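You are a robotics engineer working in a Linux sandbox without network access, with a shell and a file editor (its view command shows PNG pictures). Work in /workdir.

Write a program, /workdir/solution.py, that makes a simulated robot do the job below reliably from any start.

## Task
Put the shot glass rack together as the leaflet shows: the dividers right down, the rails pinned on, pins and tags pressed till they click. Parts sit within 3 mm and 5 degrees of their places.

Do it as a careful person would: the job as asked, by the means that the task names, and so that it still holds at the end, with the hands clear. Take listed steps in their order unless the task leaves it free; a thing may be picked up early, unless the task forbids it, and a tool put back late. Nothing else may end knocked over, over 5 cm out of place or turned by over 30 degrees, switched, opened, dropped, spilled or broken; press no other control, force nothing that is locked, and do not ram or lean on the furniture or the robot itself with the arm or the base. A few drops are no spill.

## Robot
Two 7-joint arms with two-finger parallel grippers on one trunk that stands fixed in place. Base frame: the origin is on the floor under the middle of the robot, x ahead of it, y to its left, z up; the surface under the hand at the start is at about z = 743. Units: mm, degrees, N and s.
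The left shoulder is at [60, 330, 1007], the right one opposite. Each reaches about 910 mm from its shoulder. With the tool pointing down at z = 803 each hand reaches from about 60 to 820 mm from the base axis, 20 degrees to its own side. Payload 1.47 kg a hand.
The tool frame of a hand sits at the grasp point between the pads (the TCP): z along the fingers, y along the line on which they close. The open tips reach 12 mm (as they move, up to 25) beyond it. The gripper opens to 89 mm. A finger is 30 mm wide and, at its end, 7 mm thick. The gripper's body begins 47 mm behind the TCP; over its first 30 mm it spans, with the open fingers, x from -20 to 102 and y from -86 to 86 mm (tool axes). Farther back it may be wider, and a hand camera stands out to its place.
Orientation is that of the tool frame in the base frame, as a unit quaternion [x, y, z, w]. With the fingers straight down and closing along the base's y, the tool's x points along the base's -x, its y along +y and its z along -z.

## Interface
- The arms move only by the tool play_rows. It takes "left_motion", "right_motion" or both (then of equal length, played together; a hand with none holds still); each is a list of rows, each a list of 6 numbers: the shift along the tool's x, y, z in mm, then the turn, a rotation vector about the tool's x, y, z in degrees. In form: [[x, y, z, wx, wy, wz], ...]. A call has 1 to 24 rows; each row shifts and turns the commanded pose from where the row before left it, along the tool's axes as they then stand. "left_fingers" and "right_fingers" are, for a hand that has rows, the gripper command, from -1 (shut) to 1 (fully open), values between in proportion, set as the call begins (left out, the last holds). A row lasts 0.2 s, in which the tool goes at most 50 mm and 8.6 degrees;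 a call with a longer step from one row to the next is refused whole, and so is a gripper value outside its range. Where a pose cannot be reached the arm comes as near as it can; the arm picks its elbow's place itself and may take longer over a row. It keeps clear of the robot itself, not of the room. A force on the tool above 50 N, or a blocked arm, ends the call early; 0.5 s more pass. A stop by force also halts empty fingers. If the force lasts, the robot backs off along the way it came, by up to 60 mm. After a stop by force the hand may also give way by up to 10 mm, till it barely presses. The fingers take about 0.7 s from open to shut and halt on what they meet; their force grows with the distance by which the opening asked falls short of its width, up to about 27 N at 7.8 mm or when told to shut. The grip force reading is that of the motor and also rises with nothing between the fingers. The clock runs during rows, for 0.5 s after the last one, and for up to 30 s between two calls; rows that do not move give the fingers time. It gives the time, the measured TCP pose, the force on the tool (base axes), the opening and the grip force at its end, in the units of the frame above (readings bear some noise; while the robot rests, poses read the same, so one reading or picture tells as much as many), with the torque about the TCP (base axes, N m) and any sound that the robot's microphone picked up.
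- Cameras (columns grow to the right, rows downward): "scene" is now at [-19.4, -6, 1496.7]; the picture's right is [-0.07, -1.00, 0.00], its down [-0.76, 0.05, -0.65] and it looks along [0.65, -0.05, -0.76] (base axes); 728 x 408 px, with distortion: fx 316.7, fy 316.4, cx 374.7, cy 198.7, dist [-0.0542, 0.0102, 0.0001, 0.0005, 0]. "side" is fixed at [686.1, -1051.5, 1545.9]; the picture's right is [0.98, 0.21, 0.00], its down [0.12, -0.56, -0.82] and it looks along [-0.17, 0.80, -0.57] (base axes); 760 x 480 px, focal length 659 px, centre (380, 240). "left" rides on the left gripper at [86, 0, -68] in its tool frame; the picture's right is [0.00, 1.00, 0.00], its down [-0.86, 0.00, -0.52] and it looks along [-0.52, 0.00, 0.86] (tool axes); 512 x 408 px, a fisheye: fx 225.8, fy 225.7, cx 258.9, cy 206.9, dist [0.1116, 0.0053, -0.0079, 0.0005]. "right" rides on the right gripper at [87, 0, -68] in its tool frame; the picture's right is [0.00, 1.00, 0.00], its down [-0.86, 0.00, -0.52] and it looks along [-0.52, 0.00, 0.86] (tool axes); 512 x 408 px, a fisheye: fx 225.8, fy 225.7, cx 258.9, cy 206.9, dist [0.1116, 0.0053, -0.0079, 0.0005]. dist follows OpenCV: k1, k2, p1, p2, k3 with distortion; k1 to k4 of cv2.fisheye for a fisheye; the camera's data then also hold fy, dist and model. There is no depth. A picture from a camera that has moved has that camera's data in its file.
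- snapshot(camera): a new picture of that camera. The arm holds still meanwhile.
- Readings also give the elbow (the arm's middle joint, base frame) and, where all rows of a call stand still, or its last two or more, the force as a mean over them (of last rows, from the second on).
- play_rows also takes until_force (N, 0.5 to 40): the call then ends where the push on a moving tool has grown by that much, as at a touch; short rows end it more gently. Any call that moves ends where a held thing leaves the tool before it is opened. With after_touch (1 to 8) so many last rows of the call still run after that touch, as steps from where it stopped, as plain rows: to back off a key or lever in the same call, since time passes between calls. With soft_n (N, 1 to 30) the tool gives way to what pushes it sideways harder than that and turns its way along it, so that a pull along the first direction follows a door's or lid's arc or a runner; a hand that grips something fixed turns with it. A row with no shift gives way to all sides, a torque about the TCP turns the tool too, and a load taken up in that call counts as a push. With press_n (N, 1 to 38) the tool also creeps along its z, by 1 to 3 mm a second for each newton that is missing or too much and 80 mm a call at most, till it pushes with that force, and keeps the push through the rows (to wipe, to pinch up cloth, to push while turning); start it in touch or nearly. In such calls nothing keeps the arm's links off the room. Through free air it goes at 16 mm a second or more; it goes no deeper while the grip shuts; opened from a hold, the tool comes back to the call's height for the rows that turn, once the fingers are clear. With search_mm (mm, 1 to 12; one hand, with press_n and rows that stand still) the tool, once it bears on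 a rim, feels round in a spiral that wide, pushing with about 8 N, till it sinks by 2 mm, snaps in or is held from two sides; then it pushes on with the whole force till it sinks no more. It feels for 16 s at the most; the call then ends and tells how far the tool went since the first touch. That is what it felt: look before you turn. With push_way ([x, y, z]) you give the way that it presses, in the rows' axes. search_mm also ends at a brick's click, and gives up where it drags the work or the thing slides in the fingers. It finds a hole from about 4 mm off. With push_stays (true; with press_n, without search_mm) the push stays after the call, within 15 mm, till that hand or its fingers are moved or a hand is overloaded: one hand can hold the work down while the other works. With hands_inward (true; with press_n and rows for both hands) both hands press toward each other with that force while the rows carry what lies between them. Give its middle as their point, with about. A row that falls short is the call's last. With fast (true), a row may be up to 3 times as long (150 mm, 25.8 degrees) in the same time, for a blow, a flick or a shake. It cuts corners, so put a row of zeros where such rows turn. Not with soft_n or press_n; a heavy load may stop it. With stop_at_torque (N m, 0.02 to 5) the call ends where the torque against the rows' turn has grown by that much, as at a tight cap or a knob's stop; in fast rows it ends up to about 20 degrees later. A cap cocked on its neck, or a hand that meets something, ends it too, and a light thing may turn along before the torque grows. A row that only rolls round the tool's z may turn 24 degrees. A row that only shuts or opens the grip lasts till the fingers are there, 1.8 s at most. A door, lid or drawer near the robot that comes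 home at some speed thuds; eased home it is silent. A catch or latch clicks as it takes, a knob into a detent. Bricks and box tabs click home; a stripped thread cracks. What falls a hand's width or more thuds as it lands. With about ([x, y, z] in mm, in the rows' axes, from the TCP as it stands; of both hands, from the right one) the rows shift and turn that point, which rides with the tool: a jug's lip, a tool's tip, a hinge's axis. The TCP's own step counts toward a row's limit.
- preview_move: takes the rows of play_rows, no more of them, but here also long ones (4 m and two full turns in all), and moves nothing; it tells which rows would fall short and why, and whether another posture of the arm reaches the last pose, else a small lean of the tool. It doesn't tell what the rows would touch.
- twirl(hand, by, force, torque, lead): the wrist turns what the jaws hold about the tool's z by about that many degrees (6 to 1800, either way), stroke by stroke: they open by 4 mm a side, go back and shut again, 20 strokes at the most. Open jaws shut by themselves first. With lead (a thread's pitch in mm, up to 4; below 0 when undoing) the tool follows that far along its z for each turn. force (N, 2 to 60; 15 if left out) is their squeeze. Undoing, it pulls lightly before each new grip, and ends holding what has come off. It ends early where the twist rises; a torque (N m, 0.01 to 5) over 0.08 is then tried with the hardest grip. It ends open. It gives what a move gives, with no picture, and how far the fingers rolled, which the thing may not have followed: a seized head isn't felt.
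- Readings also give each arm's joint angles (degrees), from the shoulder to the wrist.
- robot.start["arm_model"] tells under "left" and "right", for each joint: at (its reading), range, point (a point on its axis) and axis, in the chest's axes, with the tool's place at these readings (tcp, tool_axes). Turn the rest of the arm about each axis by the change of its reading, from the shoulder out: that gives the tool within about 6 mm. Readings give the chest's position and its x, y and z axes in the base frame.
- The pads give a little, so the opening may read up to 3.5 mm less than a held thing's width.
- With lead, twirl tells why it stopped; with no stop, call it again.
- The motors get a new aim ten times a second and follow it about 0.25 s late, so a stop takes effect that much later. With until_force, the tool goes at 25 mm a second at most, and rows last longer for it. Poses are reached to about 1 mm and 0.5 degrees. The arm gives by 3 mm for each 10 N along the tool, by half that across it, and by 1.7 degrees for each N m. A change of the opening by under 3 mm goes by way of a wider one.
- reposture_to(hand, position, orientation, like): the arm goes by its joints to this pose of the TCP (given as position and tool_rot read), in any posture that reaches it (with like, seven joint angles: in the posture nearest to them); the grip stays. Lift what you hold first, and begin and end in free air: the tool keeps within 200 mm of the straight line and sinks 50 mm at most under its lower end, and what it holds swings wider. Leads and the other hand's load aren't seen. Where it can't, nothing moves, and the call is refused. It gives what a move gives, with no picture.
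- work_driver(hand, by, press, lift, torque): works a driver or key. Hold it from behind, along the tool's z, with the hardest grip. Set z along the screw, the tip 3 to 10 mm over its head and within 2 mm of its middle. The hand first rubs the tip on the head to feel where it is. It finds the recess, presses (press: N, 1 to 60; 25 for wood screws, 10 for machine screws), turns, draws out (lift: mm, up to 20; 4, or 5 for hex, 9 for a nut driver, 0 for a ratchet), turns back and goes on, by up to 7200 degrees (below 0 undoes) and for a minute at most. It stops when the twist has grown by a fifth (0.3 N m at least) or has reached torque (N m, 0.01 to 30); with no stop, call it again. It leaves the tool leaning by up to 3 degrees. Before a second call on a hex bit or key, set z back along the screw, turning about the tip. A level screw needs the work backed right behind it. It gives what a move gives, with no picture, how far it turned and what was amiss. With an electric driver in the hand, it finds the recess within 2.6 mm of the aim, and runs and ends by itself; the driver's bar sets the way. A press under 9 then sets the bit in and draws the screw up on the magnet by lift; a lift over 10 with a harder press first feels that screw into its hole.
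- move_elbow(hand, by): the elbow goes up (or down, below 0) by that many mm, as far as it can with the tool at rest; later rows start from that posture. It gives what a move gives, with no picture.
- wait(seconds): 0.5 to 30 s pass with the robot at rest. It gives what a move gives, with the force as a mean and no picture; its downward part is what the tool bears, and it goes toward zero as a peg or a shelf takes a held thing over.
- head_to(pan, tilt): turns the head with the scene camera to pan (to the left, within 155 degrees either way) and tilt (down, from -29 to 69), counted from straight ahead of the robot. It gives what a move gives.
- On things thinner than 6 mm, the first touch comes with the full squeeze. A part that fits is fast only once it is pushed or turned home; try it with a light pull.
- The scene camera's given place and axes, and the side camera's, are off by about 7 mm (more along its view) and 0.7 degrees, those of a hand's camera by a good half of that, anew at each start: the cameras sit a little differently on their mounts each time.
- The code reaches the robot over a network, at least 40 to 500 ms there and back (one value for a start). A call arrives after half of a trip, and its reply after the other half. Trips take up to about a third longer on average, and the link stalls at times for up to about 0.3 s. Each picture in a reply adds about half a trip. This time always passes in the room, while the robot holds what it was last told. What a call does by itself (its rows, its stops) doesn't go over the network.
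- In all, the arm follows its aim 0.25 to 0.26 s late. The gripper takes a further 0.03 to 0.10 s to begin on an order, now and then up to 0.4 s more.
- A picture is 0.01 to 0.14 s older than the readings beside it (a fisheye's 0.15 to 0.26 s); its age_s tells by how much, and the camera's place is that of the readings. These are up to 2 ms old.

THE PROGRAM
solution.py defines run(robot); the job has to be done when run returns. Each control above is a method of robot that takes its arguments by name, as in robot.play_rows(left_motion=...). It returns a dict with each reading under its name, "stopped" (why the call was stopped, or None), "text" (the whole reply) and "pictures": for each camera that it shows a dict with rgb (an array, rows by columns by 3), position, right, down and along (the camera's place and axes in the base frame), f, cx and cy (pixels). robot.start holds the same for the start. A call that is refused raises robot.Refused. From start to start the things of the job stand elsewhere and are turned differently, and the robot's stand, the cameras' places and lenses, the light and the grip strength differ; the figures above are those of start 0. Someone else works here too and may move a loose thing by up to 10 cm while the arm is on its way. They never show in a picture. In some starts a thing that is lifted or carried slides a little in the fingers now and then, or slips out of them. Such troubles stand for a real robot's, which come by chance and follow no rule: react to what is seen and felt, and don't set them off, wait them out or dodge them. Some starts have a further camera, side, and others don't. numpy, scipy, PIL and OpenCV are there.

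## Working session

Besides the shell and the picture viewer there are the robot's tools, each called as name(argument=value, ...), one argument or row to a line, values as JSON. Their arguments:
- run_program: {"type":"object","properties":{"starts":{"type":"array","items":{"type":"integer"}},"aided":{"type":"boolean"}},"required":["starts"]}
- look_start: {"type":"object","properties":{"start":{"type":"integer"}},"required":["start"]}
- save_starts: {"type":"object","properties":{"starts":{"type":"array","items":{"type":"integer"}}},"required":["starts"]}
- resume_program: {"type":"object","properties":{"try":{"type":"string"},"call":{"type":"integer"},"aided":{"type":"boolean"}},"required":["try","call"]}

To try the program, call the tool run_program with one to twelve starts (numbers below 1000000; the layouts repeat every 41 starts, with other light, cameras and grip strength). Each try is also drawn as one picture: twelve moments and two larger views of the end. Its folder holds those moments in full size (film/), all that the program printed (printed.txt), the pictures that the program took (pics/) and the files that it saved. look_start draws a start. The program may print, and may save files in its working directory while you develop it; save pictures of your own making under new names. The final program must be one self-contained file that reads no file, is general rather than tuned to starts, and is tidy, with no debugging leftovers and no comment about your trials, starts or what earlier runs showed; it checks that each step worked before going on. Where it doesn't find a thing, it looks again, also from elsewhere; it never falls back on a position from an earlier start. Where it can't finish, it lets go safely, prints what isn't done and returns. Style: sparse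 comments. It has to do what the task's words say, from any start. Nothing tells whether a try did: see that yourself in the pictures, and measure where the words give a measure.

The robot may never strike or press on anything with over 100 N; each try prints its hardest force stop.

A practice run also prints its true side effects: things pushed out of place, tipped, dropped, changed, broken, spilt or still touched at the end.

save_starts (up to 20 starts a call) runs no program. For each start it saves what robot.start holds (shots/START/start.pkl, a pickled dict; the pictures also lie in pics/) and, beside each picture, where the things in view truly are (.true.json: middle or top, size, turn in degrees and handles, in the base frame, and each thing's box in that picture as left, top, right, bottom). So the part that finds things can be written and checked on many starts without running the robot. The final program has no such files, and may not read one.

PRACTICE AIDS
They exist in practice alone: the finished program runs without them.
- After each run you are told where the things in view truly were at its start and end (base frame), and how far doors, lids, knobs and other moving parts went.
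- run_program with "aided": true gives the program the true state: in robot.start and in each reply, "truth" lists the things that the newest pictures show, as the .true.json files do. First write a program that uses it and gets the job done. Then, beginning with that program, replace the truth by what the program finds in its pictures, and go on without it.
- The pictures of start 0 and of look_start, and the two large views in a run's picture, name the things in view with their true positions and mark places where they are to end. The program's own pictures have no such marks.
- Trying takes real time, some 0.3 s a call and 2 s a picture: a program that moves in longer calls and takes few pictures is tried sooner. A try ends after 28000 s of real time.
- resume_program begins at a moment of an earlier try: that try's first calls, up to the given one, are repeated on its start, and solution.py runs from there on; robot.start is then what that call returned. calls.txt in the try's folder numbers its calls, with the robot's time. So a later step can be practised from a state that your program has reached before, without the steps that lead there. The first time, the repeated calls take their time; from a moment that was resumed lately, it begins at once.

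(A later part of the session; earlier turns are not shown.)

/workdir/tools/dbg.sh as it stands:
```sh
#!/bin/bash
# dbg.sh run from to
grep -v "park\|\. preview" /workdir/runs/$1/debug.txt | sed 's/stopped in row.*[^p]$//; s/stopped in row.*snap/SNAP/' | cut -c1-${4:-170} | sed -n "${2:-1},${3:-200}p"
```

run_program(
  starts=[3,19,46,23,26,27,28,29,30,31,33,34],
  aided=true,
)

```text
start 3: the program ran to its end; ended at 929 s after 395 calls; force stops 0; side effects: none; picture: runs/015_start3/film.png
truly, at the start (base frame, mm): shot glass rack middle [583.0, -3.0, 773.0], turned 165.0 degrees; long divider middle [611.0, 141.0, 744.0], turned -9.0 degrees; long divider middle [619.0, 231.0, 770.0], turned 0.0 degrees; short divider middle [619.0, 267.0, 770.0], turned 0.0 degrees; short divider middle [619.0, 303.0, 770.0], turned 0.0 degrees; short divider middle [619.0, 339.0, 770.0], turned 0.0 degrees; top rail middle [617.0, -162.0, 749.0], turned -3.0 degrees; top rail middle [627.0, -221.0, 749.0], turned 4.0 degrees; push pin middle [482.0, -294.0, 752.0], turned -4.0 degrees; push pin middle [559.0, -265.0, 763.0], turned -90.0 degrees; push pin middle [568.0, -372.0, 752.0], turned -57.0 degrees; push pin middle [687.0, -368.0, 749.0], turned 164.0 degrees; rack tag middle [693.0, -275.0, 755.0], turned -26.0 degrees; rack tag middle [801.0, -313.0, 752.0], turned -99.0 degrees; wash jet middle [574.0, -450.0, 750.0], turned -90.0 degrees; wash jet middle [626.0, -450.0, 750.0], turned -90.0 degrees
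truly, at the end (base frame, mm): shot glass rack middle [361.0, 2.0, 770.0], turned 90.0 degrees; long divider middle [331.0, 2.0, 772.0], turned -90.0 degrees; long divider middle [391.0, 2.0, 772.0], turned -90.0 degrees; short divider middle [623.0, 268.0, 781.0], turned 1.0 degrees; short divider middle [362.0, 2.0, 772.0], turned 0.0 degrees; short divider middle [361.0, -58.0, 772.0], turned 0.0 degrees; top rail middle [617.0, -162.0, 749.0], turned -3.0 degrees; top rail middle [627.0, -221.0, 749.0], turned 4.0 degrees; push pin middle [482.0, -294.0, 752.0], turned -4.0 degrees; push pin middle [559.0, -265.0, 763.0], turned -90.0 degrees; push pin middle [568.0, -372.0, 752.0], turned -57.0 degrees; push pin middle [687.0, -368.0, 749.0], turned 164.0 degrees; rack tag middle [693.0, -275.0, 755.0], turned -26.0 degrees; rack tag middle [801.0, -313.0, 752.0], turned -99.0 degrees; wide wash arm middle [504.0, -535.0, 756.0], turned -90.0 degrees; wash jet middle [574.0, -450.0, 750.0], turned -90.0 degrees
Trying again: the short divider slipped from the left hand.
Not finished: no short divider is to be found. Not done: 1 x short divider, 2 x rail, 4 x pin, 2 x tag.
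END calls 395 pics 92 clock 929 real 1588 cpu 294

start 19: the program ran to its end; ended at 1212 s after 606 calls; force stops 0; side effects: none; picture: runs/015_start19/film.png
truly, at the start (base frame, mm): shot glass rack middle [644.0, 72.0, 773.0], turned -88.0 degrees; long divider middle [649.0, 223.0, 770.0], turned 0.0 degrees; long divider middle [669.0, 281.0, 770.0], turned 0.0 degrees; short divider middle [669.0, 317.0, 770.0], turned 0.0 degrees; short divider middle [669.0, 353.0, 770.0], turned 0.0 degrees; short divider middle [669.0, 389.0, 770.0], turned 0.0 degrees; top rail middle [658.0, -105.0, 749.0], turned 4.0 degrees; top rail middle [669.0, -157.0, 749.0], turned 0.0 degrees; push pin middle [532.0, -295.0, 749.0], turned 14.0 degrees; push pin middle [568.0, -292.0, 749.0], turned -132.0 degrees; push pin middle [673.0, -286.0, 747.0], turned 69.0 degrees; push pin middle [687.0, -245.0, 752.0], turned 68.0 degrees; rack tag middle [804.0, -227.0, 755.0], turned -55.0 degrees; rack tag middle [755.0, -311.0, 755.0], turned 170.0 degrees; wash jet middle [624.0, -400.0, 750.0], turned -90.0 degrees; wide wash arm middle [554.0, -485.0, 756.0], turned -90.0 degrees
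truly, at the end (base frame, mm): shot glass rack middle [413.0, -4.0, 770.0], turned -90.0 degrees; long divider middle [443.0, -3.0, 772.0], turned -90.0 degrees; long divider middle [382.0, -3.0, 772.0], turned -90.0 degrees; short divider middle [413.0, -64.0, 772.0], turned 0.0 degrees; short divider middle [413.0, -3.0, 772.0], turned 0.0 degrees; short divider middle [412.0, 57.0, 772.0], turned 0.0 degrees; top rail middle [328.0, -4.0, 806.0], turned 90.0 degrees; top rail middle [497.0, -3.0, 806.0], turned 90.0 degrees; push pin middle [497.0, 111.0, 806.0], turned 179.0 degrees; push pin middle [329.0, -118.0, 806.0], turned -35.0 degrees; push pin middle [498.0, -118.0, 806.0], turned -55.0 degrees; push pin middle [328.0, 111.0, 806.0], turned 11.0 degrees; rack tag middle [412.0, 118.0, 799.0], turned -89.0 degrees; rack tag middle [413.0, -126.0, 799.0], turned -90.0 degrees; wide wash arm middle [554.0, -485.0, 756.0], turned -90.0 degrees; wash jet middle [624.0, -455.0, 750.0], turned -90.0 degrees
The rack is together.
END calls 606 pics 119 clock 1212 real 1843 cpu 156

start 46: the program ran to its end; ended at 1643 s after 816 calls; force stops 0; side effects: none; picture: runs/015_start46/film.png
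truly, at the start (base frame, mm): shot glass rack middle [645.0, 93.0, 773.0], turned -83.0 degrees; long divider middle [669.0, 245.0, 770.0], turned 0.0 degrees; long divider middle [669.0, 281.0, 770.0], turned 0.0 degrees; short divider middle [679.0, 317.0, 770.0], turned 0.0 degrees; short divider middle [669.0, 353.0, 770.0], turned 0.0 degrees; short divider middle [669.0, 389.0, 770.0], turned 0.0 degrees; top rail middle [681.0, -116.0, 749.0], turned -1.0 degrees; top rail middle [669.0, -157.0, 749.0], turned 0.0 degrees; push pin middle [528.0, -209.0, 752.0], turned -17.0 degrees; push pin middle [575.0, -279.0, 749.0], turned 39.0 degrees; push pin middle [629.0, -323.0, 752.0], turned 25.0 degrees; push pin middle [772.0, -324.0, 752.0], turned 137.0 degrees; rack tag middle [843.0, -238.0, 745.0], turned -130.0 degrees; rack tag middle [841.0, -328.0, 745.0], turned 169.0 degrees; drip dish middle [469.0, 665.0, 751.0], turned -90.0 degrees; barrel seal middle [479.0, 750.0, 753.0], turned -90.0 degrees
truly, at the end (base frame, mm): shot glass rack middle [413.0, -4.0, 770.0], turned -89.0 degrees; long divider middle [383.0, -4.0, 772.0], turned -89.0 degrees; long divider middle [443.0, -4.0, 772.0], turned -89.0 degrees; short divider middle [413.0, 56.0, 772.0], turned 1.0 degrees; short divider middle [413.0, -4.0, 772.0], turned 1.0 degrees; short divider middle [414.0, -64.0, 772.0], turned 1.0 degrees; top rail middle [329.0, -5.0, 806.0], turned 90.0 degrees; top rail middle [498.0, -4.0, 806.0], turned 91.0 degrees; push pin middle [328.0, 110.0, 806.0], turned -38.0 degrees; push pin middle [499.0, -118.0, 806.0], turned 56.0 degrees; push pin middle [497.0, 111.0, 806.0], turned -174.0 degrees; push pin middle [330.0, -119.0, 805.0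], turned 5.0 degrees; rack tag middle [412.0, 118.0, 799.0], turned -89.0 degrees; rack tag middle [414.0, -126.0, 799.0], turned -89.0 degrees; wide wash arm middle [554.0, -485.0, 756.0], turned -90.0 degrees; wash jet middle [624.0, -455.0, 750.0], turned -90.0 degrees
Trying again: the rail did not go in.
Trying again: the grasp missed the pin.
Trying again: the tag did not go in.
Trying again: the tag did not go in.
The rack is together.
END calls 816 pics 152 clock 1643 real 2686 cpu 272

start 23: the program ran to its end; ended at 1586 s after 825 calls; force stops 1, the hardest at 51 N; side effects: none; picture: runs/015_start23/film.png
truly, at the start (base frame, mm): shot glass rack middle [589.0, 139.0, 773.0], turned 19.0 degrees; long divider middle [619.0, 295.0, 770.0], turned 0.0 degrees; long divider middle [619.0, 331.0, 770.0], turned 0.0 degrees; short divider middle [619.0, 367.0, 770.0], turned 0.0 degrees; short divider middle [619.0, 403.0, 770.0], turned 0.0 degrees; short divider middle [619.0, 439.0, 770.0], turned 0.0 degrees; top rail middle [624.0, -37.0, 749.0], turned -8.0 degrees; top rail middle [606.0, -89.0, 749.0], turned 0.0 degrees; push pin middle [434.0, -142.0, 747.0], turned -96.0 degrees; push pin middle [536.0, -249.0, 749.0], turned 166.0 degrees; push pin middle [612.0, -247.0, 747.0], turned -169.0 degrees; push pin middle [664.0, -205.0, 752.0], turned 95.0 degrees; rack tag middle [733.0, -215.0, 755.0], turned 137.0 degrees; rack tag middle [768.0, -251.0, 752.0], turned -67.0 degrees; wash jet middle [574.0, -350.0, 750.0], turned -90.0 degrees; wash jet middle [626.0, -350.0, 750.0], turned -90.0 degrees
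truly, at the end (base frame, mm): shot glass rack middle [501.0, 296.0, 785.0], turned 165.0 degrees; long divider middle [508.0, 325.0, 787.0], turned -15.0 degrees; long divider middle [492.0, 267.0, 786.0], turned -15.0 degrees; short divider middle [500.0, 296.0, 787.0], turned 75.0 degrees; short divider middle [558.0, 281.0, 793.0], turned 75.0 degrees; short divider middle [442.0, 311.0, 781.0], turned 75.0 degrees; top rail middle [532.0, 149.0, 749.0], turned -175.0 degrees; top rail middle [518.0, 377.0, 823.0], turned 165.0 degrees; push pin middle [619.0, 90.0, 762.0], turned 61.0 degrees; push pin middle [629.0, 349.0, 834.0], turned -118.0 degrees; push pin middle [408.0, 407.0, 811.0], turned 79.0 degrees; push pin middle [568.0, 119.0, 752.0], turned -11.0 degrees; rack tag middle [733.0, -215.0, 755.0], turned 137.0 degrees; rack tag middle [768.0, -251.0, 752.0], turned -67.0 degrees; wide wash arm middle [504.0, -435.0, 756.0], turned -90.0 degrees; wash jet middle [574.0, -405.0, 750.0], turned -90.0 degrees
Trying again: the pin did not go in.
Trying again: the pin did not go in.
Trying again: the left hand was stopped on its way: stopped in row 10 (left hand): the force on the tool passed its limit at 51 N (the readings are from after the stop); the commanded pose is now the measured one.
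Trying again: the rack is not in sight.
Trying again: the grasp missed the pin.
Trying again: the rack is not in sight.
Trying again: the rack is not in sight.
Trying again: the rack is not in sight.
Trying again: the rack is not in sight.
Trying again: the grasp missed the pin.
Not finished: a step keeps failing. Not done: 2 x pin, 2 x tag.
END calls 825 pics 173 clock 1586 real 2644 cpu 266

start 26: the program ran to its end; ended at 1328 s after 598 calls; force stops 0; side effects: none; picture: runs/015_start26/film.png
truly, at the start (base frame, mm): shot glass rack middle [613.0, 32.0, 773.0], turned -102.0 degrees; long divider middle [619.0, 195.0, 770.0], turned 0.0 degrees; long divider middle [619.0, 231.0, 770.0], turned 0.0 degrees; short divider middle [619.0, 267.0, 770.0], turned 0.0 degrees; short divider middle [619.0, 303.0, 770.0], turned 0.0 degrees; short divider middle [619.0, 339.0, 770.0], turned 0.0 degrees; top rail middle [631.0, -149.0, 749.0], turned 4.0 degrees; top rail middle [619.0, -207.0, 749.0], turned 0.0 degrees; push pin middle [532.0, -319.0, 752.0], turned 58.0 degrees; push pin middle [575.0, -345.0, 747.0], turned 45.0 degrees; push pin middle [607.0, -300.0, 752.0], turned 139.0 degrees; push pin middle [650.0, -303.0, 752.0], turned -156.0 degrees; rack tag middle [745.0, -241.0, 755.0], turned -64.0 degrees; rack tag middle [744.0, -374.0, 755.0], turned 104.0 degrees; wash jet middle [574.0, -450.0, 750.0], turned -90.0 degrees; wash jet middle [626.0, -450.0, 750.0], turned -90.0 degrees
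truly, at the end (base frame, mm): shot glass rack middle [362.0, -4.0, 770.0], turned -89.0 degrees; long divider middle [392.0, -4.0, 772.0], turned -89.0 degrees; long divider middle [331.0, -4.0, 772.0], turned -89.0 degrees; short divider middle [361.0, 56.0, 772.0], turned 1.0 degrees; short divider middle [361.0, -4.0, 772.0], turned 1.0 degrees; short divider middle [362.0, -64.0, 772.0], turned 1.0 degrees; top rail middle [277.0, -6.0, 806.0], turned 91.0 degrees; top rail middle [446.0, -3.0, 806.0], turned 91.0 degrees; push pin middle [448.0, -117.0, 806.0], turned 4.0 degrees; push pin middle [276.0, 109.0, 806.0], turned -13.0 degrees; push pin middle [279.0, -120.0, 806.0], turned 12.0 degrees; push pin middle [444.0, 112.0, 806.0], turned 180.0 degrees; rack tag middle [360.0, 118.0, 799.0], turned -89.0 degrees; rack tag middle [364.0, -126.0, 799.0], turned 91.0 degrees; wide wash arm middle [504.0, -535.0, 756.0], turned -90.0 degrees; wash jet middle [574.0, -450.0, 750.0], turned -90.0 degrees
The rack is together.
END calls 598 pics 117 clock 1327 real 1970 cpu 205

start 27: the program ran to its end; ended at 1301 s after 692 calls; force stops 0; side effects: none; picture: runs/015_start27/film.png
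truly, at the start (base frame, mm): shot glass rack middle [579.0, 11.0, 773.0], turned 83.0 degrees; long divider middle [625.0, 169.0, 770.0], turned -2.0 degrees; long divider middle [619.0, 231.0, 770.0], turned 0.0 degrees; short divider middle [619.0, 267.0, 770.0], turned 0.0 degrees; short divider middle [619.0, 303.0, 770.0], turned 0.0 degrees; short divider middle [619.0, 339.0, 770.0], turned 0.0 degrees; top rail middle [610.0, -163.0, 749.0], turned 1.0 degrees; top rail middle [630.0, -232.0, 749.0], turned 0.0 degrees; push pin middle [448.0, -299.0, 749.0], turned -124.0 degrees; push pin middle [513.0, -324.0, 749.0], turned -3.0 degrees; push pin middle [582.0, -309.0, 752.0], turned -161.0 degrees; push pin middle [655.0, -334.0, 749.0], turned 7.0 degrees; rack tag middle [793.0, -255.0, 752.0], turned 139.0 degrees; rack tag middle [713.0, -330.0, 755.0], turned -33.0 degrees; wash jet middle [574.0, -450.0, 750.0], turned -90.0 degrees; wash jet middle [626.0, -450.0, 750.0], turned -90.0 degrees
truly, at the end (base frame, mm): shot glass rack middle [357.0, -4.0, 770.0], turned 90.0 degrees; long divider middle [387.0, -4.0, 772.0], turned -90.0 degrees; long divider middle [327.0, -3.0, 772.0], turned -90.0 degrees; short divider middle [357.0, 57.0, 772.0], turned 0.0 degrees; short divider middle [356.0, -64.0, 772.0], turned 0.0 degrees; short divider middle [357.0, -4.0, 772.0], turned 0.0 degrees; top rail middle [441.0, -4.0, 806.0], turned 90.0 degrees; top rail middle [273.0, -3.0, 806.0], turned 90.0 degrees; push pin middle [441.0, -118.0, 806.0], turned 179.0 degrees; push pin middle [442.0, 111.0, 806.0], turned -177.0 degrees; push pin middle [272.0, -118.0, 806.0], turned 179.0 degrees; push pin middle [273.0, 111.0, 806.0], turned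 -57.0 degrees; rack tag middle [357.0, 118.0, 799.0], turned -90.0 degrees; rack tag middle [357.0, -126.0, 799.0], turned 91.0 degrees; wide wash arm middle [504.0, -535.0, 756.0], turned -90.0 degrees; wash jet middle [574.0, -450.0, 750.0], turned -90.0 degrees
Trying again: the long divider does not sit right.
Trying again: the hand-over missed.
Trying again: the pin slipped from the left hand.
The rack is together.
END calls 692 pics 136 clock 1301 real 2011 cpu 186

start 28: the program ran to its end; ended at 977 s after 559 calls; force stops 0; side effects: none; picture: runs/015_start28/film.png
truly, at the start (base frame, mm): shot glass rack middle [574.0, 14.0, 773.0], turned 179.0 degrees; long divider middle [618.0, 142.0, 770.0], turned -7.0 degrees; long divider middle [619.0, 231.0, 770.0], turned 0.0 degrees; short divider middle [619.0, 267.0, 770.0], turned 0.0 degrees; short divider middle [619.0, 303.0, 770.0], turned 0.0 degrees; short divider middle [619.0, 339.0, 770.0], turned 0.0 degrees; top rail middle [607.0, -151.0, 749.0], turned -2.0 degrees; top rail middle [613.0, -214.0, 749.0], turned 8.0 degrees; push pin middle [534.0, -302.0, 752.0], turned 100.0 degrees; push pin middle [559.0, -265.0, 763.0], turned -90.0 degrees; push pin middle [610.0, -371.0, 752.0], turned -13.0 degrees; push pin middle [711.0, -345.0, 749.0], turned 133.0 degrees; rack tag middle [789.0, -225.0, 752.0], turned 13.0 degrees; rack tag middle [756.0, -284.0, 755.0], turned -112.0 degrees; wash jet middle [574.0, -450.0, 750.0], turned -90.0 degrees; wash jet middle [626.0, -450.0, 750.0], turned -90.0 degrees
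truly, at the end (base frame, mm): shot glass rack middle [362.0, -3.0, 770.0], turned 90.0 degrees; long divider middle [392.0, -2.0, 772.0], turned -90.0 degrees; long divider middle [331.0, -3.0, 772.0], turned -90.0 degrees; short divider middle [362.0, 58.0, 772.0], turned 0.0 degrees; short divider middle [362.0, -63.0, 772.0], turned 0.0 degrees; short divider middle [362.0, -2.0, 772.0], turned 0.0 degrees; top rail middle [446.0, -2.0, 806.0], turned 90.0 degrees; top rail middle [277.0, -3.0, 806.0], turned 90.0 degrees; push pin middle [277.0, 112.0, 806.0], turned -3.0 degrees; push pin middle [446.0, -117.0, 806.0], turned 0.0 degrees; push pin middle [446.0, 112.0, 806.0], turned 1.0 degrees; push pin middle [277.0, -117.0, 806.0], turned 178.0 degrees; rack tag middle [361.0, 119.0, 799.0], turned -90.0 degrees; rack tag middle [362.0, -125.0, 799.0], turned -89.0 degrees; wide wash arm middle [504.0, -535.0, 756.0], turned -90.0 degrees; wash jet middle [574.0, -450.0, 750.0], turned -90.0 degrees
The rack is together.
END calls 559 pics 109 clock 977 real 1620 cpu 143

start 29: the program ran to its end; ended at 1049 s after 540 calls; force stops 0; side effects: none; picture: runs/015_start29/film.png
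truly, at the start (base frame, mm): shot glass rack middle [617.0, 2.0, 773.0], turned 14.0 degrees; long divider middle [619.0, 195.0, 770.0], turned 0.0 degrees; long divider middle [607.0, 231.0, 770.0], turned 0.0 degrees; short divider middle [619.0, 267.0, 770.0], turned 0.0 degrees; short divider middle [619.0, 303.0, 770.0], turned 0.0 degrees; short divider middle [619.0, 339.0, 770.0], turned 0.0 degrees; top rail middle [613.0, -156.0, 749.0], turned 5.0 degrees; top rail middle [623.0, -218.0, 749.0], turned 1.0 degrees; push pin middle [446.0, -293.0, 747.0], turned 132.0 degrees; push pin middle [547.0, -301.0, 752.0], turned -177.0 degrees; push pin middle [609.0, -265.0, 763.0], turned -90.0 degrees; push pin middle [628.0, -320.0, 752.0], turned 122.0 degrees; rack tag middle [724.0, -255.0, 759.0], turned -90.0 degrees; rack tag middle [740.0, -320.0, 755.0], turned -172.0 degrees; wash jet middle [574.0, -450.0, 750.0], turned -90.0 degrees; wash jet middle [626.0, -450.0, 750.0], turned -90.0 degrees
truly, at the end (base frame, mm): shot glass rack middle [361.0, -2.0, 770.0], turned 90.0 degrees; long divider middle [391.0, -2.0, 772.0], turned -90.0 degrees; long divider middle [331.0, -2.0, 772.0], turned -90.0 degrees; short divider middle [361.0, 58.0, 772.0], turned 0.0 degrees; short divider middle [361.0, -2.0, 772.0], turned 0.0 degrees; short divider middle [361.0, -62.0, 772.0], turned 0.0 degrees; top rail middle [446.0, -1.0, 806.0], turned 90.0 degrees; top rail middle [277.0, -2.0, 806.0], turned 90.0 degrees; push pin middle [277.0, 113.0, 806.0], turned -94.0 degrees; push pin middle [446.0, 113.0, 806.0], turned 177.0 degrees; push pin middle [446.0, -116.0, 806.0], turned 0.0 degrees; push pin middle [277.0, -116.0, 805.0], turned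 -10.0 degrees; rack tag middle [361.0, -124.0, 799.0], turned -90.0 degrees; rack tag middle [362.0, 120.0, 799.0], turned 90.0 degrees; wide wash arm middle [504.0, -535.0, 756.0], turned -90.0 degrees; wash jet middle [574.0, -450.0, 750.0], turned -90.0 degrees
The rack is together.
END calls 540 pics 105 clock 1049 real 1665 cpu 137

start 30: the program ran to its end; ended at 1095 s after 552 calls; force stops 0; side effects: none; picture: runs/015_start30/film.png
truly, at the start (base frame, mm): shot glass rack middle [658.0, 12.0, 773.0], turned -87.0 degrees; long divider middle [652.0, 165.0, 770.0], turned 0.0 degrees; long divider middle [669.0, 231.0, 770.0], turned 0.0 degrees; short divider middle [652.0, 268.0, 770.0], turned 0.0 degrees; short divider middle [669.0, 303.0, 770.0], turned 0.0 degrees; short divider middle [669.0, 339.0, 770.0], turned 0.0 degrees; top rail middle [661.0, -166.0, 749.0], turned -1.0 degrees; top rail middle [669.0, -207.0, 749.0], turned 0.0 degrees; push pin middle [508.0, -258.0, 749.0], turned -104.0 degrees; push pin middle [617.0, -359.0, 747.0], turned 76.0 degrees; push pin middle [661.0, -285.0, 763.0], turned -62.0 degrees; push pin middle [712.0, -362.0, 749.0], turned 130.0 degrees; rack tag middle [774.0, -255.0, 759.0], turned -90.0 degrees; rack tag middle [757.0, -406.0, 755.0], turned 74.0 degrees; drip dish middle [469.0, 615.0, 751.0], turned -90.0 degrees; barrel seal middle [479.0, 700.0, 753.0], turned -90.0 degrees
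truly, at the end (base frame, mm): shot glass rack middle [411.0, -3.0, 770.0], turned -90.0 degrees; long divider middle [441.0, -3.0, 772.0], turned -90.0 degrees; long divider middle [381.0, -3.0, 772.0], turned -90.0 degrees; short divider middle [411.0, -3.0, 772.0], turned 0.0 degrees; short divider middle [411.0, -63.0, 772.0], turned 0.0 degrees; short divider middle [411.0, 57.0, 772.0], turned 0.0 degrees; top rail middle [496.0, -2.0, 806.0], turned 90.0 degrees; top rail middle [326.0, -3.0, 806.0], turned 90.0 degrees; push pin middle [327.0, -117.0, 806.0], turned 179.0 degrees; push pin middle [326.0, 112.0, 806.0], turned -37.0 degrees; push pin middle [496.0, -117.0, 806.0], turned 28.0 degrees; push pin middle [495.0, 112.0, 805.0], turned -180.0 degrees; rack tag middle [411.0, 119.0, 799.0], turned -90.0 degrees; rack tag middle [411.0, -125.0, 799.0], turned 90.0 degrees; wide wash arm middle [554.0, -535.0, 756.0], turned -90.0 degrees; drip dish middle [469.0, 615.0, 751.0], turned -90.0 degrees
The rack is together.
END calls 552 pics 105 clock 1095 real 1647 cpu 123

start 31: the program ran to its end; ended at 1052 s after 601 calls; force stops 0; side effects: none; picture: runs/015_start31/film.png
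truly, at the start (base frame, mm): shot glass rack middle [594.0, 122.0, 773.0], turned -94.0 degrees; long divider middle [629.0, 276.0, 770.0], turned 2.0 degrees; long divider middle [619.0, 331.0, 770.0], turned 0.0 degrees; short divider middle [619.0, 367.0, 770.0], turned 0.0 degrees; short divider middle [619.0, 403.0, 770.0], turned 0.0 degrees; short divider middle [619.0, 439.0, 770.0], turned 0.0 degrees; top rail middle [612.0, -58.0, 749.0], turned -4.0 degrees; top rail middle [635.0, -124.0, 749.0], turned 1.0 degrees; push pin middle [513.0, -192.0, 752.0], turned 58.0 degrees; push pin middle [558.0, -245.0, 749.0], turned 155.0 degrees; push pin middle [588.0, -186.0, 762.0], turned 53.0 degrees; push pin middle [673.0, -220.0, 749.0], turned -7.0 degrees; rack tag middle [714.0, -178.0, 755.0], turned -22.0 degrees; rack tag middle [797.0, -262.0, 752.0], turned 41.0 degrees; wash jet middle [574.0, -350.0, 750.0], turned -90.0 degrees; wash jet middle [626.0, -350.0, 750.0], turned -90.0 degrees
truly, at the end (base frame, mm): shot glass rack middle [364.0, -7.0, 770.0], turned -89.0 degrees; long divider middle [394.0, -6.0, 772.0], turned -89.0 degrees; long divider middle [334.0, -7.0, 772.0], turned -89.0 degrees; short divider middle [364.0, -7.0, 772.0], turned 1.0 degrees; short divider middle [365.0, -67.0, 772.0], turned 1.0 degrees; short divider middle [362.0, 53.0, 772.0], turned 1.0 degrees; top rail middle [448.0, -6.0, 806.0], turned 91.0 degrees; top rail middle [279.0, -9.0, 806.0], turned 91.0 degrees; push pin middle [277.0, 106.0, 806.0], turned 155.0 degrees; push pin middle [446.0, 109.0, 806.0], turned -178.0 degrees; push pin middle [451.0, -120.0, 806.0], turned 145.0 degrees; push pin middle [282.0, -123.0, 806.0], turned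 -179.0 degrees; rack tag middle [361.0, 115.0, 799.0], turned 91.0 degrees; rack tag middle [366.0, -129.0, 799.0], turned -89.0 degrees; wide wash arm middle [504.0, -435.0, 756.0], turned -90.0 degrees; wash jet middle [574.0, -405.0, 750.0], turned -90.0 degrees
Trying again: the long divider did not go in.
The rack is together.
END calls 601 pics 115 clock 1052 real 1699 cpu 154

start 33: the program ran to its end; ended at 1973 s after 807 calls; force stops 0; side effects: none; picture: runs/015_start33/film.png
truly, at the start (base frame, mm): shot glass rack middle [677.0, -77.0, 773.0], turned 90.0 degrees; long divider middle [669.0, 95.0, 770.0], turned 0.0 degrees; long divider middle [669.0, 131.0, 770.0], turned 0.0 degrees; short divider middle [669.0, 167.0, 770.0], turned 0.0 degrees; short divider middle [669.0, 203.0, 770.0], turned 0.0 degrees; short divider middle [669.0, 239.0, 770.0], turned 0.0 degrees; top rail middle [661.0, -258.0, 749.0], turned 2.0 degrees; top rail middle [669.0, -307.0, 749.0], turned 0.0 degrees; push pin middle [415.0, -329.0, 749.0], turned 82.0 degrees; push pin middle [603.0, -476.0, 752.0], turned -64.0 degrees; push pin middle [647.0, -391.0, 752.0], turned 84.0 degrees; push pin middle [703.0, -408.0, 752.0], turned -86.0 degrees; rack tag middle [774.0, -355.0, 759.0], turned -90.0 degrees; rack tag middle [742.0, -445.0, 752.0], turned 22.0 degrees; drip dish middle [469.0, 515.0, 751.0], turned -90.0 degrees; barrel seal middle [479.0, 600.0, 753.0], turned -90.0 degrees
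truly, at the end (base frame, mm): shot glass rack middle [409.0, -3.0, 770.0], turned 90.0 degrees; long divider middle [439.0, -3.0, 772.0], turned -90.0 degrees; long divider middle [379.0, -3.0, 772.0], turned -90.0 degrees; short divider middle [410.0, -63.0, 772.0], turned 0.0 degrees; short divider middle [410.0, -2.0, 772.0], turned 0.0 degrees; short divider middle [663.0, 287.0, 743.0], turned 4.0 degrees; top rail middle [661.0, -258.0, 749.0], turned 2.0 degrees; top rail middle [669.0, -307.0, 749.0], turned 0.0 degrees; push pin middle [415.0, -329.0, 749.0], turned 82.0 degrees; push pin middle [603.0, -476.0, 752.0], turned -64.0 degrees; push pin middle [647.0, -391.0, 752.0], turned 84.0 degrees; push pin middle [703.0, -408.0, 752.0], turned -86.0 degrees; rack tag middle [774.0, -355.0, 759.0], turned -90.0 degrees; rack tag middle [742.0, -445.0, 752.0], turned 22.0 degrees; drip dish middle [469.0, 515.0, 751.0], turned -90.0 degrees; barrel seal middle [479.0, 600.0, 753.0], turned -90.0 degrees
Trying again: the short divider slipped from the left hand.
Trying again: the short divider cannot be grasped where it was seen.
Trying again: the short divider cannot be grasped where it was seen.
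Trying again: the short divider cannot be grasped where it was seen.
Trying again: the short divider cannot be grasped where it was seen.
Trying again: the short divider cannot be grasped where it was seen.
Trying again: the short divider cannot be grasped where it was seen.
Trying again: the short divider cannot be grasped where it was seen.
Trying again: the short divider cannot be grasped where it was seen.
Trying again: the short divider cannot be grasped where it was seen.
Trying again: the short divider cannot be grasped where it was seen.
Trying again: the short divider cannot be grasped where it was seen.
Trying again: the short divider cannot be grasped where it was seen.
Not finished: a step keeps failing. Not done: 1 x short divider, 2 x rail, 4 x pin, 2 x tag.
END calls 807 pics 233 clock 1973 real 2980 cpu 615

start 34: the program ran to its end; ended at 1182 s after 635 calls; force stops 0; side effects: none; picture: runs/015_start34/film.png
truly, at the start (base frame, mm): shot glass rack middle [618.0, 19.0, 773.0], turned -87.0 degrees; long divider middle [601.0, 171.0, 770.0], turned -2.0 degrees; long divider middle [619.0, 231.0, 770.0], turned 0.0 degrees; short divider middle [619.0, 267.0, 770.0], turned 0.0 degrees; short divider middle [619.0, 303.0, 770.0], turned 0.0 degrees; short divider middle [619.0, 339.0, 770.0], turned 0.0 degrees; top rail middle [627.0, -165.0, 749.0], turned 3.0 degrees; top rail middle [604.0, -220.0, 749.0], turned 0.0 degrees; push pin middle [503.0, -316.0, 752.0], turned 101.0 degrees; push pin middle [559.0, -265.0, 763.0], turned -90.0 degrees; push pin middle [579.0, -319.0, 752.0], turned 131.0 degrees; push pin middle [666.0, -291.0, 752.0], turned -70.0 degrees; rack tag middle [792.0, -267.0,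 752.0], turned 125.0 degrees; rack tag middle [725.0, -367.0, 755.0], turned 117.0 degrees
truly, at the end (base frame, mm): shot glass rack middle [359.0, 0.0, 770.0], turned -90.0 degrees; long divider middle [389.0, 0.0, 772.0], turned -90.0 degrees; long divider middle [329.0, 0.0, 772.0], turned 90.0 degrees; short divider middle [359.0, 60.0, 772.0], turned 1.0 degrees; short divider middle [360.0, -60.0, 772.0], turned 0.0 degrees; short divider middle [359.0, 0.0, 772.0], turned 0.0 degrees; top rail middle [444.0, 0.0, 806.0], turned 90.0 degrees; top rail middle [275.0, -1.0, 806.0], turned 90.0 degrees; push pin middle [443.0, 115.0, 806.0], turned 4.0 degrees; push pin middle [444.0, -114.0, 805.0], turned 0.0 degrees; push pin middle [275.0, -116.0, 806.0], turned -19.0 degrees; push pin middle [274.0, 113.0, 806.0], turned -150.0 degrees; rack tag middle [358.0, 122.0, 799.0], turned 90.0 degrees; rack tag middle [360.0, -122.0, 799.0], turned 90.0 degrees; wide wash arm middle [504.0, -535.0, 756.0], turned -90.0 degrees; wash jet middle [574.0, -450.0, 750.0], turned -90.0 degrees
Trying again: the long divider did not go in.
Trying again: the long divider did not go in.
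The rack is together.
END calls 635 pics 121 clock 1182 real 1879 cpu 158
```

```bash
cd /workdir; tools/dbg.sh 015_start23 1 500 175 | grep -B32 -A22 "pin did not go in" | head -90
```

```text
[#360 p70 671s]     feel right False rest [-0.7 -0.5 -2.6] F [-0.4, 0.3, -0.1]
[#365 p70 679s]  picked True gap 8.3
[#365 p70 679s]  pass_on right
[#374 p72 694s]     measure_load pin q0.95 [528.9   0.1 865.9] yaw 89.9 tilt 38.4 | err [-0. -1.  1.] y-178 t39 moved [-0.2  0.  -0.2  0.2  0.2 -0. ] 0s
[#376 p72 700s]     feel left True rest [ 0.6 -1.   1.5] F [0.1, 0.9, -0.4]
[#383 p74 708s]     measure_load pin q0.82 [528.5  -0.9 866.1] yaw 89.8 tilt 38.4 | err [-1. -2.  1.] y-178 t39 moved [-0.5 -0.4  1.   2.   0.1 -0. ] 0s
[#390 p76 718s]   watch {'left': (array([447., 162., 890.]), 90), 'right': (array([528., -71., 936.]), 90)}
[#390 p76 718s]     locate_rack rack q0.84 [360.4  48.3 740. ] yaw 89.9 tilt 0.0 | err [-1.  0. -0.] y90 t0 moved [-0.1  0.9 -0.   0.   0.  -0. ] 0s
[#390 p76 718s]     measure_load pin q0.89 [445.4 163.2 854.8] yaw -90.3 tilt 2.8 | err [-1.  1. -1.] y3 t2 moved [ 0.1  0.2  0.3 -2.7 -0.3 -0. ] 0s
[#390 p76 718s]     misplacement rail q0.91 [444.7  48.2 806. ] yaw 89.9 tilt 0.4 | err [-0.  0. -0.] y90 t0 moved [-0.1  0.7  0.   0.3  0.2  0. ] 0s
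[#393 p76 725s]     feel left True rest [-0.7 -1.4  0.2] F [0.1, 1.2, 0.9]
[#394 p76 728s]     feel left True rest [-1.   0.3 -2.7] F [0.0, 2.2, 5.4]
   . #395 left [446.3, 162.6, 840.3] F [-4.2, 5.6, 19.1] gap 18.1  snap
[#395 p76 732s]     feel left True rest [-1.3  0.3 -7.8] F [-4.2, 5.6, 19.1]
[#399 p78 736s]     locate_rack rack q0.83 [361.   48.3 740. ] yaw 89.7 tilt 0.0 | err [-1.  0.  0.] y90 t0 moved [-0.  -0.6  0.   0.  -0.  -0.3] 0s
[#399 p78 736s]     misplacement pin q0.85 [446.4 162.8 805.2] yaw 89.7 tilt 0.0 | err [ 0. -0. -1.] y4 t1 moved [ 0.   0.3 -0.3 -0.  -0.  -0. ] 0s
[#399 p78 736s] FILL 9 pin
[#399 p78 736s]  choose pin [ 662.5 -205.6  752.6] right PASS w 8 gap 18 aside 0 lean 0 yaw -174 cost 8.9
[#402 p79 744s]     recheck pin q0.97 [ 662.8 -205.9  752.6] yaw 94.8 tilt 88.0 | err [-1. -1.  1.] y95 t90 moved [ 0.3 -0.3 -0.  -0.   0.1 -1. ] 0s
[#405 p79 750s]     feel right True rest [-1.1  0.   0.4] F [0.1, 1.0, 0.2]
[#406 p79 752s]     feel right True rest [0.5 0.1 0.6] F [0.3, 0.2, -0.5]
[#411 p79 760s]  picked True gap 8.1
[#411 p79 760s]  pass_on right
[#418 p81 772s]     measure_load pin q0.97 [527.9   0.5 865.6] yaw 89.2 tilt 44.3 | err [-0. -0. -0.] y-177 t46 moved [ 0.6 -0.4  0.  -0.5 -0.6 -0.5] 0s
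[#420 p81 777s]     feel left True rest [-0.8 -0.7 -0.5] F [-0.1, -0.3, 0.1]
[#426 p83 784s]     measure_load pin q0.78 [527.7  -0.5 866.7] yaw 89.3 tilt 45.3 | err [-0. -2.  1.] y-177 t46 moved [-0.9 -0.2  0.6  2.5 -0.7  0. ] 0s
[#431 p85 796s]   watch {'left': (array([276., -68., 890.]), 90), 'right': (array([529., -78., 927.]), -90)}
[#431 p85 796s]     locate_rack rack q0.82 [361.   47.5 740.3] yaw 90.0 tilt 0.0 | err [-1. -0.  0.] y90 t0 moved [-0.7  0.   0.3  0.   0.   0.3] 0s
[#431 p85 796s]     measure_load pin q0.65 [275.2 -68.4 855. ] yaw -90.1 tilt 1.3 | err [0. 1. 0.] y4 t2 moved [ 0.6  0.1 -0.2 -0.6  1.3 -0. ] 4s
[#431 p85 796s]     misplacement rail q0.75 [276.5  47.9 807.9] yaw 89.7 tilt 0.3 | err [-1. -1.  2.] y90 t0 moved [ 0.3 -0.5  1.6  0.2  0.2 -0.3] 0s
   . #434 left [276.6, -68.6, 864.5] F [-0.3, 0.0, 0.2] gap 18.0 
[#434 p85 813s]     feel left False rest [-0.2  1.1 -8.1] F [-0.3, 0.0, 0.2]
[#435 p85 815s] PRINT Trying again: the pin did not go in.
[#435 p85 815s] FILL 9 pin
[#441 p87 826s]   watch {'left': (array([276., -68., 889.]), 90), 'right': (array([378., -31., 956.]), -160)}
[#441 p87 826s]     locate_rack rack q0.88 [361.9  47.4 740.1] yaw 89.8 tilt 0.1 | err [-0. -1.  0.] y90 t0 moved [-0.2 -0.9  0.1 -0.   0.1 -0.1] 0s
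[#441 p87 826s]     measure_load pin q0.79 [275.7 -67.6 854.8] yaw -90.1 tilt 0.5 | err [ 1.  0. -0.] y4 t2 moved [ 0.3  0.1 -0.1 -0.5 -0.  -0. ] 0s
[#441 p87 826s]     misplacement rail q0.80 [276.6  48.4 806.2] yaw 89.6 tilt 0.3 | err [ 1. -1.  0.] y90 t0 moved [ 0.7  0.3  0.1 -0.2  0.2 -0.2] 0s
[#443 p87 832s]     feel left True rest [0.1 0.9 0.5] F [0.3, -0.7, -0.1]
   . #445 left [277.0, -67.6, 848.8] F [0.2, 0.3, 0.5] gap 18.0 
[#445 p87 836s]     feel left False rest [-0.1  0.1 -2.7] F [0.2, 0.3, 0.5]
   . #446 left [278.0, -68.2, 847.3] F [0.1, 1.2, 1.7] gap 18.0 
[#446 p87 839s]     feel left False rest [ -1.1   0.7 -15.6] F [0.1, 1.2, 1.7]
[#447 p87 841s] PRINT Trying again: the pin did not go in.
[#447 p87 841s]  lay_aside left
   . #456 left [566.8, 183.2, 845.0] F [-1.1, 2.1, 2.2] gap 17.7 
[#456 p87 860s] PRINT Trying again: the left hand was stopped on its way: 
[#456 p87 860s] FILL 9 pin
[#463 p89 877s]   watch {'left': (array([274., -69., 892.]), 90), 'right': (array([385., -69., 958.]), -180)}
[#463 p89 877s]     locate_rack rack q0.00 [361.5  47.3 740. ] yaw 90.0 tilt 0.0 | err [-141. -241.  -15.] y160 t6 moved [-0.1  0.4  0.  -0.  -0.   0.2] 4s
[#475 p92 898s]   search rack 1 5s
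[#475 p92 898s]       rack q0.12 [402.9  98.1 743.8] yaw -106.7 tilt 0.3 | err [ -99. -190.  -11.] y160 t6
[#484 p95 917s]   search rack 1 4s
[#484 p95 917s]       rack q0.12 [401.7 100.3 743. ] yaw 74.2 tilt 0.1 | err [-100. -188.  -12.] y160 t6
[#494 p98 937s]   search rack 1 4s
[#494 p98 937s]       rack q0.21 [613.5 243.7 742.7] yaw 159.5 tilt 0.0 | err [112. -44. -12.] y160 t6
[#494 p98 937s] PRINT Trying again: the rack is not in sight.
[#494 p98 937s]  lay_aside left
   . #499 left [561.7, 142.8, 840.2] F [1.2, -0.2, 3.6] gap 17.2 
[#499 p98 953s]     feel left False rest [ -2.4   6.3 -36.3] F [1.2, -0.2, 3.6]
[#510 p101 967s]   search pin 1 2s
[#510 p101 967s]       pin q0.95 [564.9 111.8 751. ] yaw 55.4 tilt 78.0 | err [-1. -0.  1.] y-132 t77
[#510 p101 967s] FILL 9 pin
[#510 p101 967s]  choose pin [564.9 111.8 751. ] left PASS w 8 gap 24 aside 0 lean 0 yaw 145 cost 7.7
[#513 p102 976s]     recheck pin q0.97 [565.  111.8 750.9] yaw 55.2 tilt 77.9 | err [-1. -0.  1.] y-132 t77 moved [ 0.2 -0.  -0.1 -0.  -0.1 -0.2] 0s
   . #515 left [555.9, 118.9, 783.7] F [0.9, -0.4, 2.7] gap 23.6 
```

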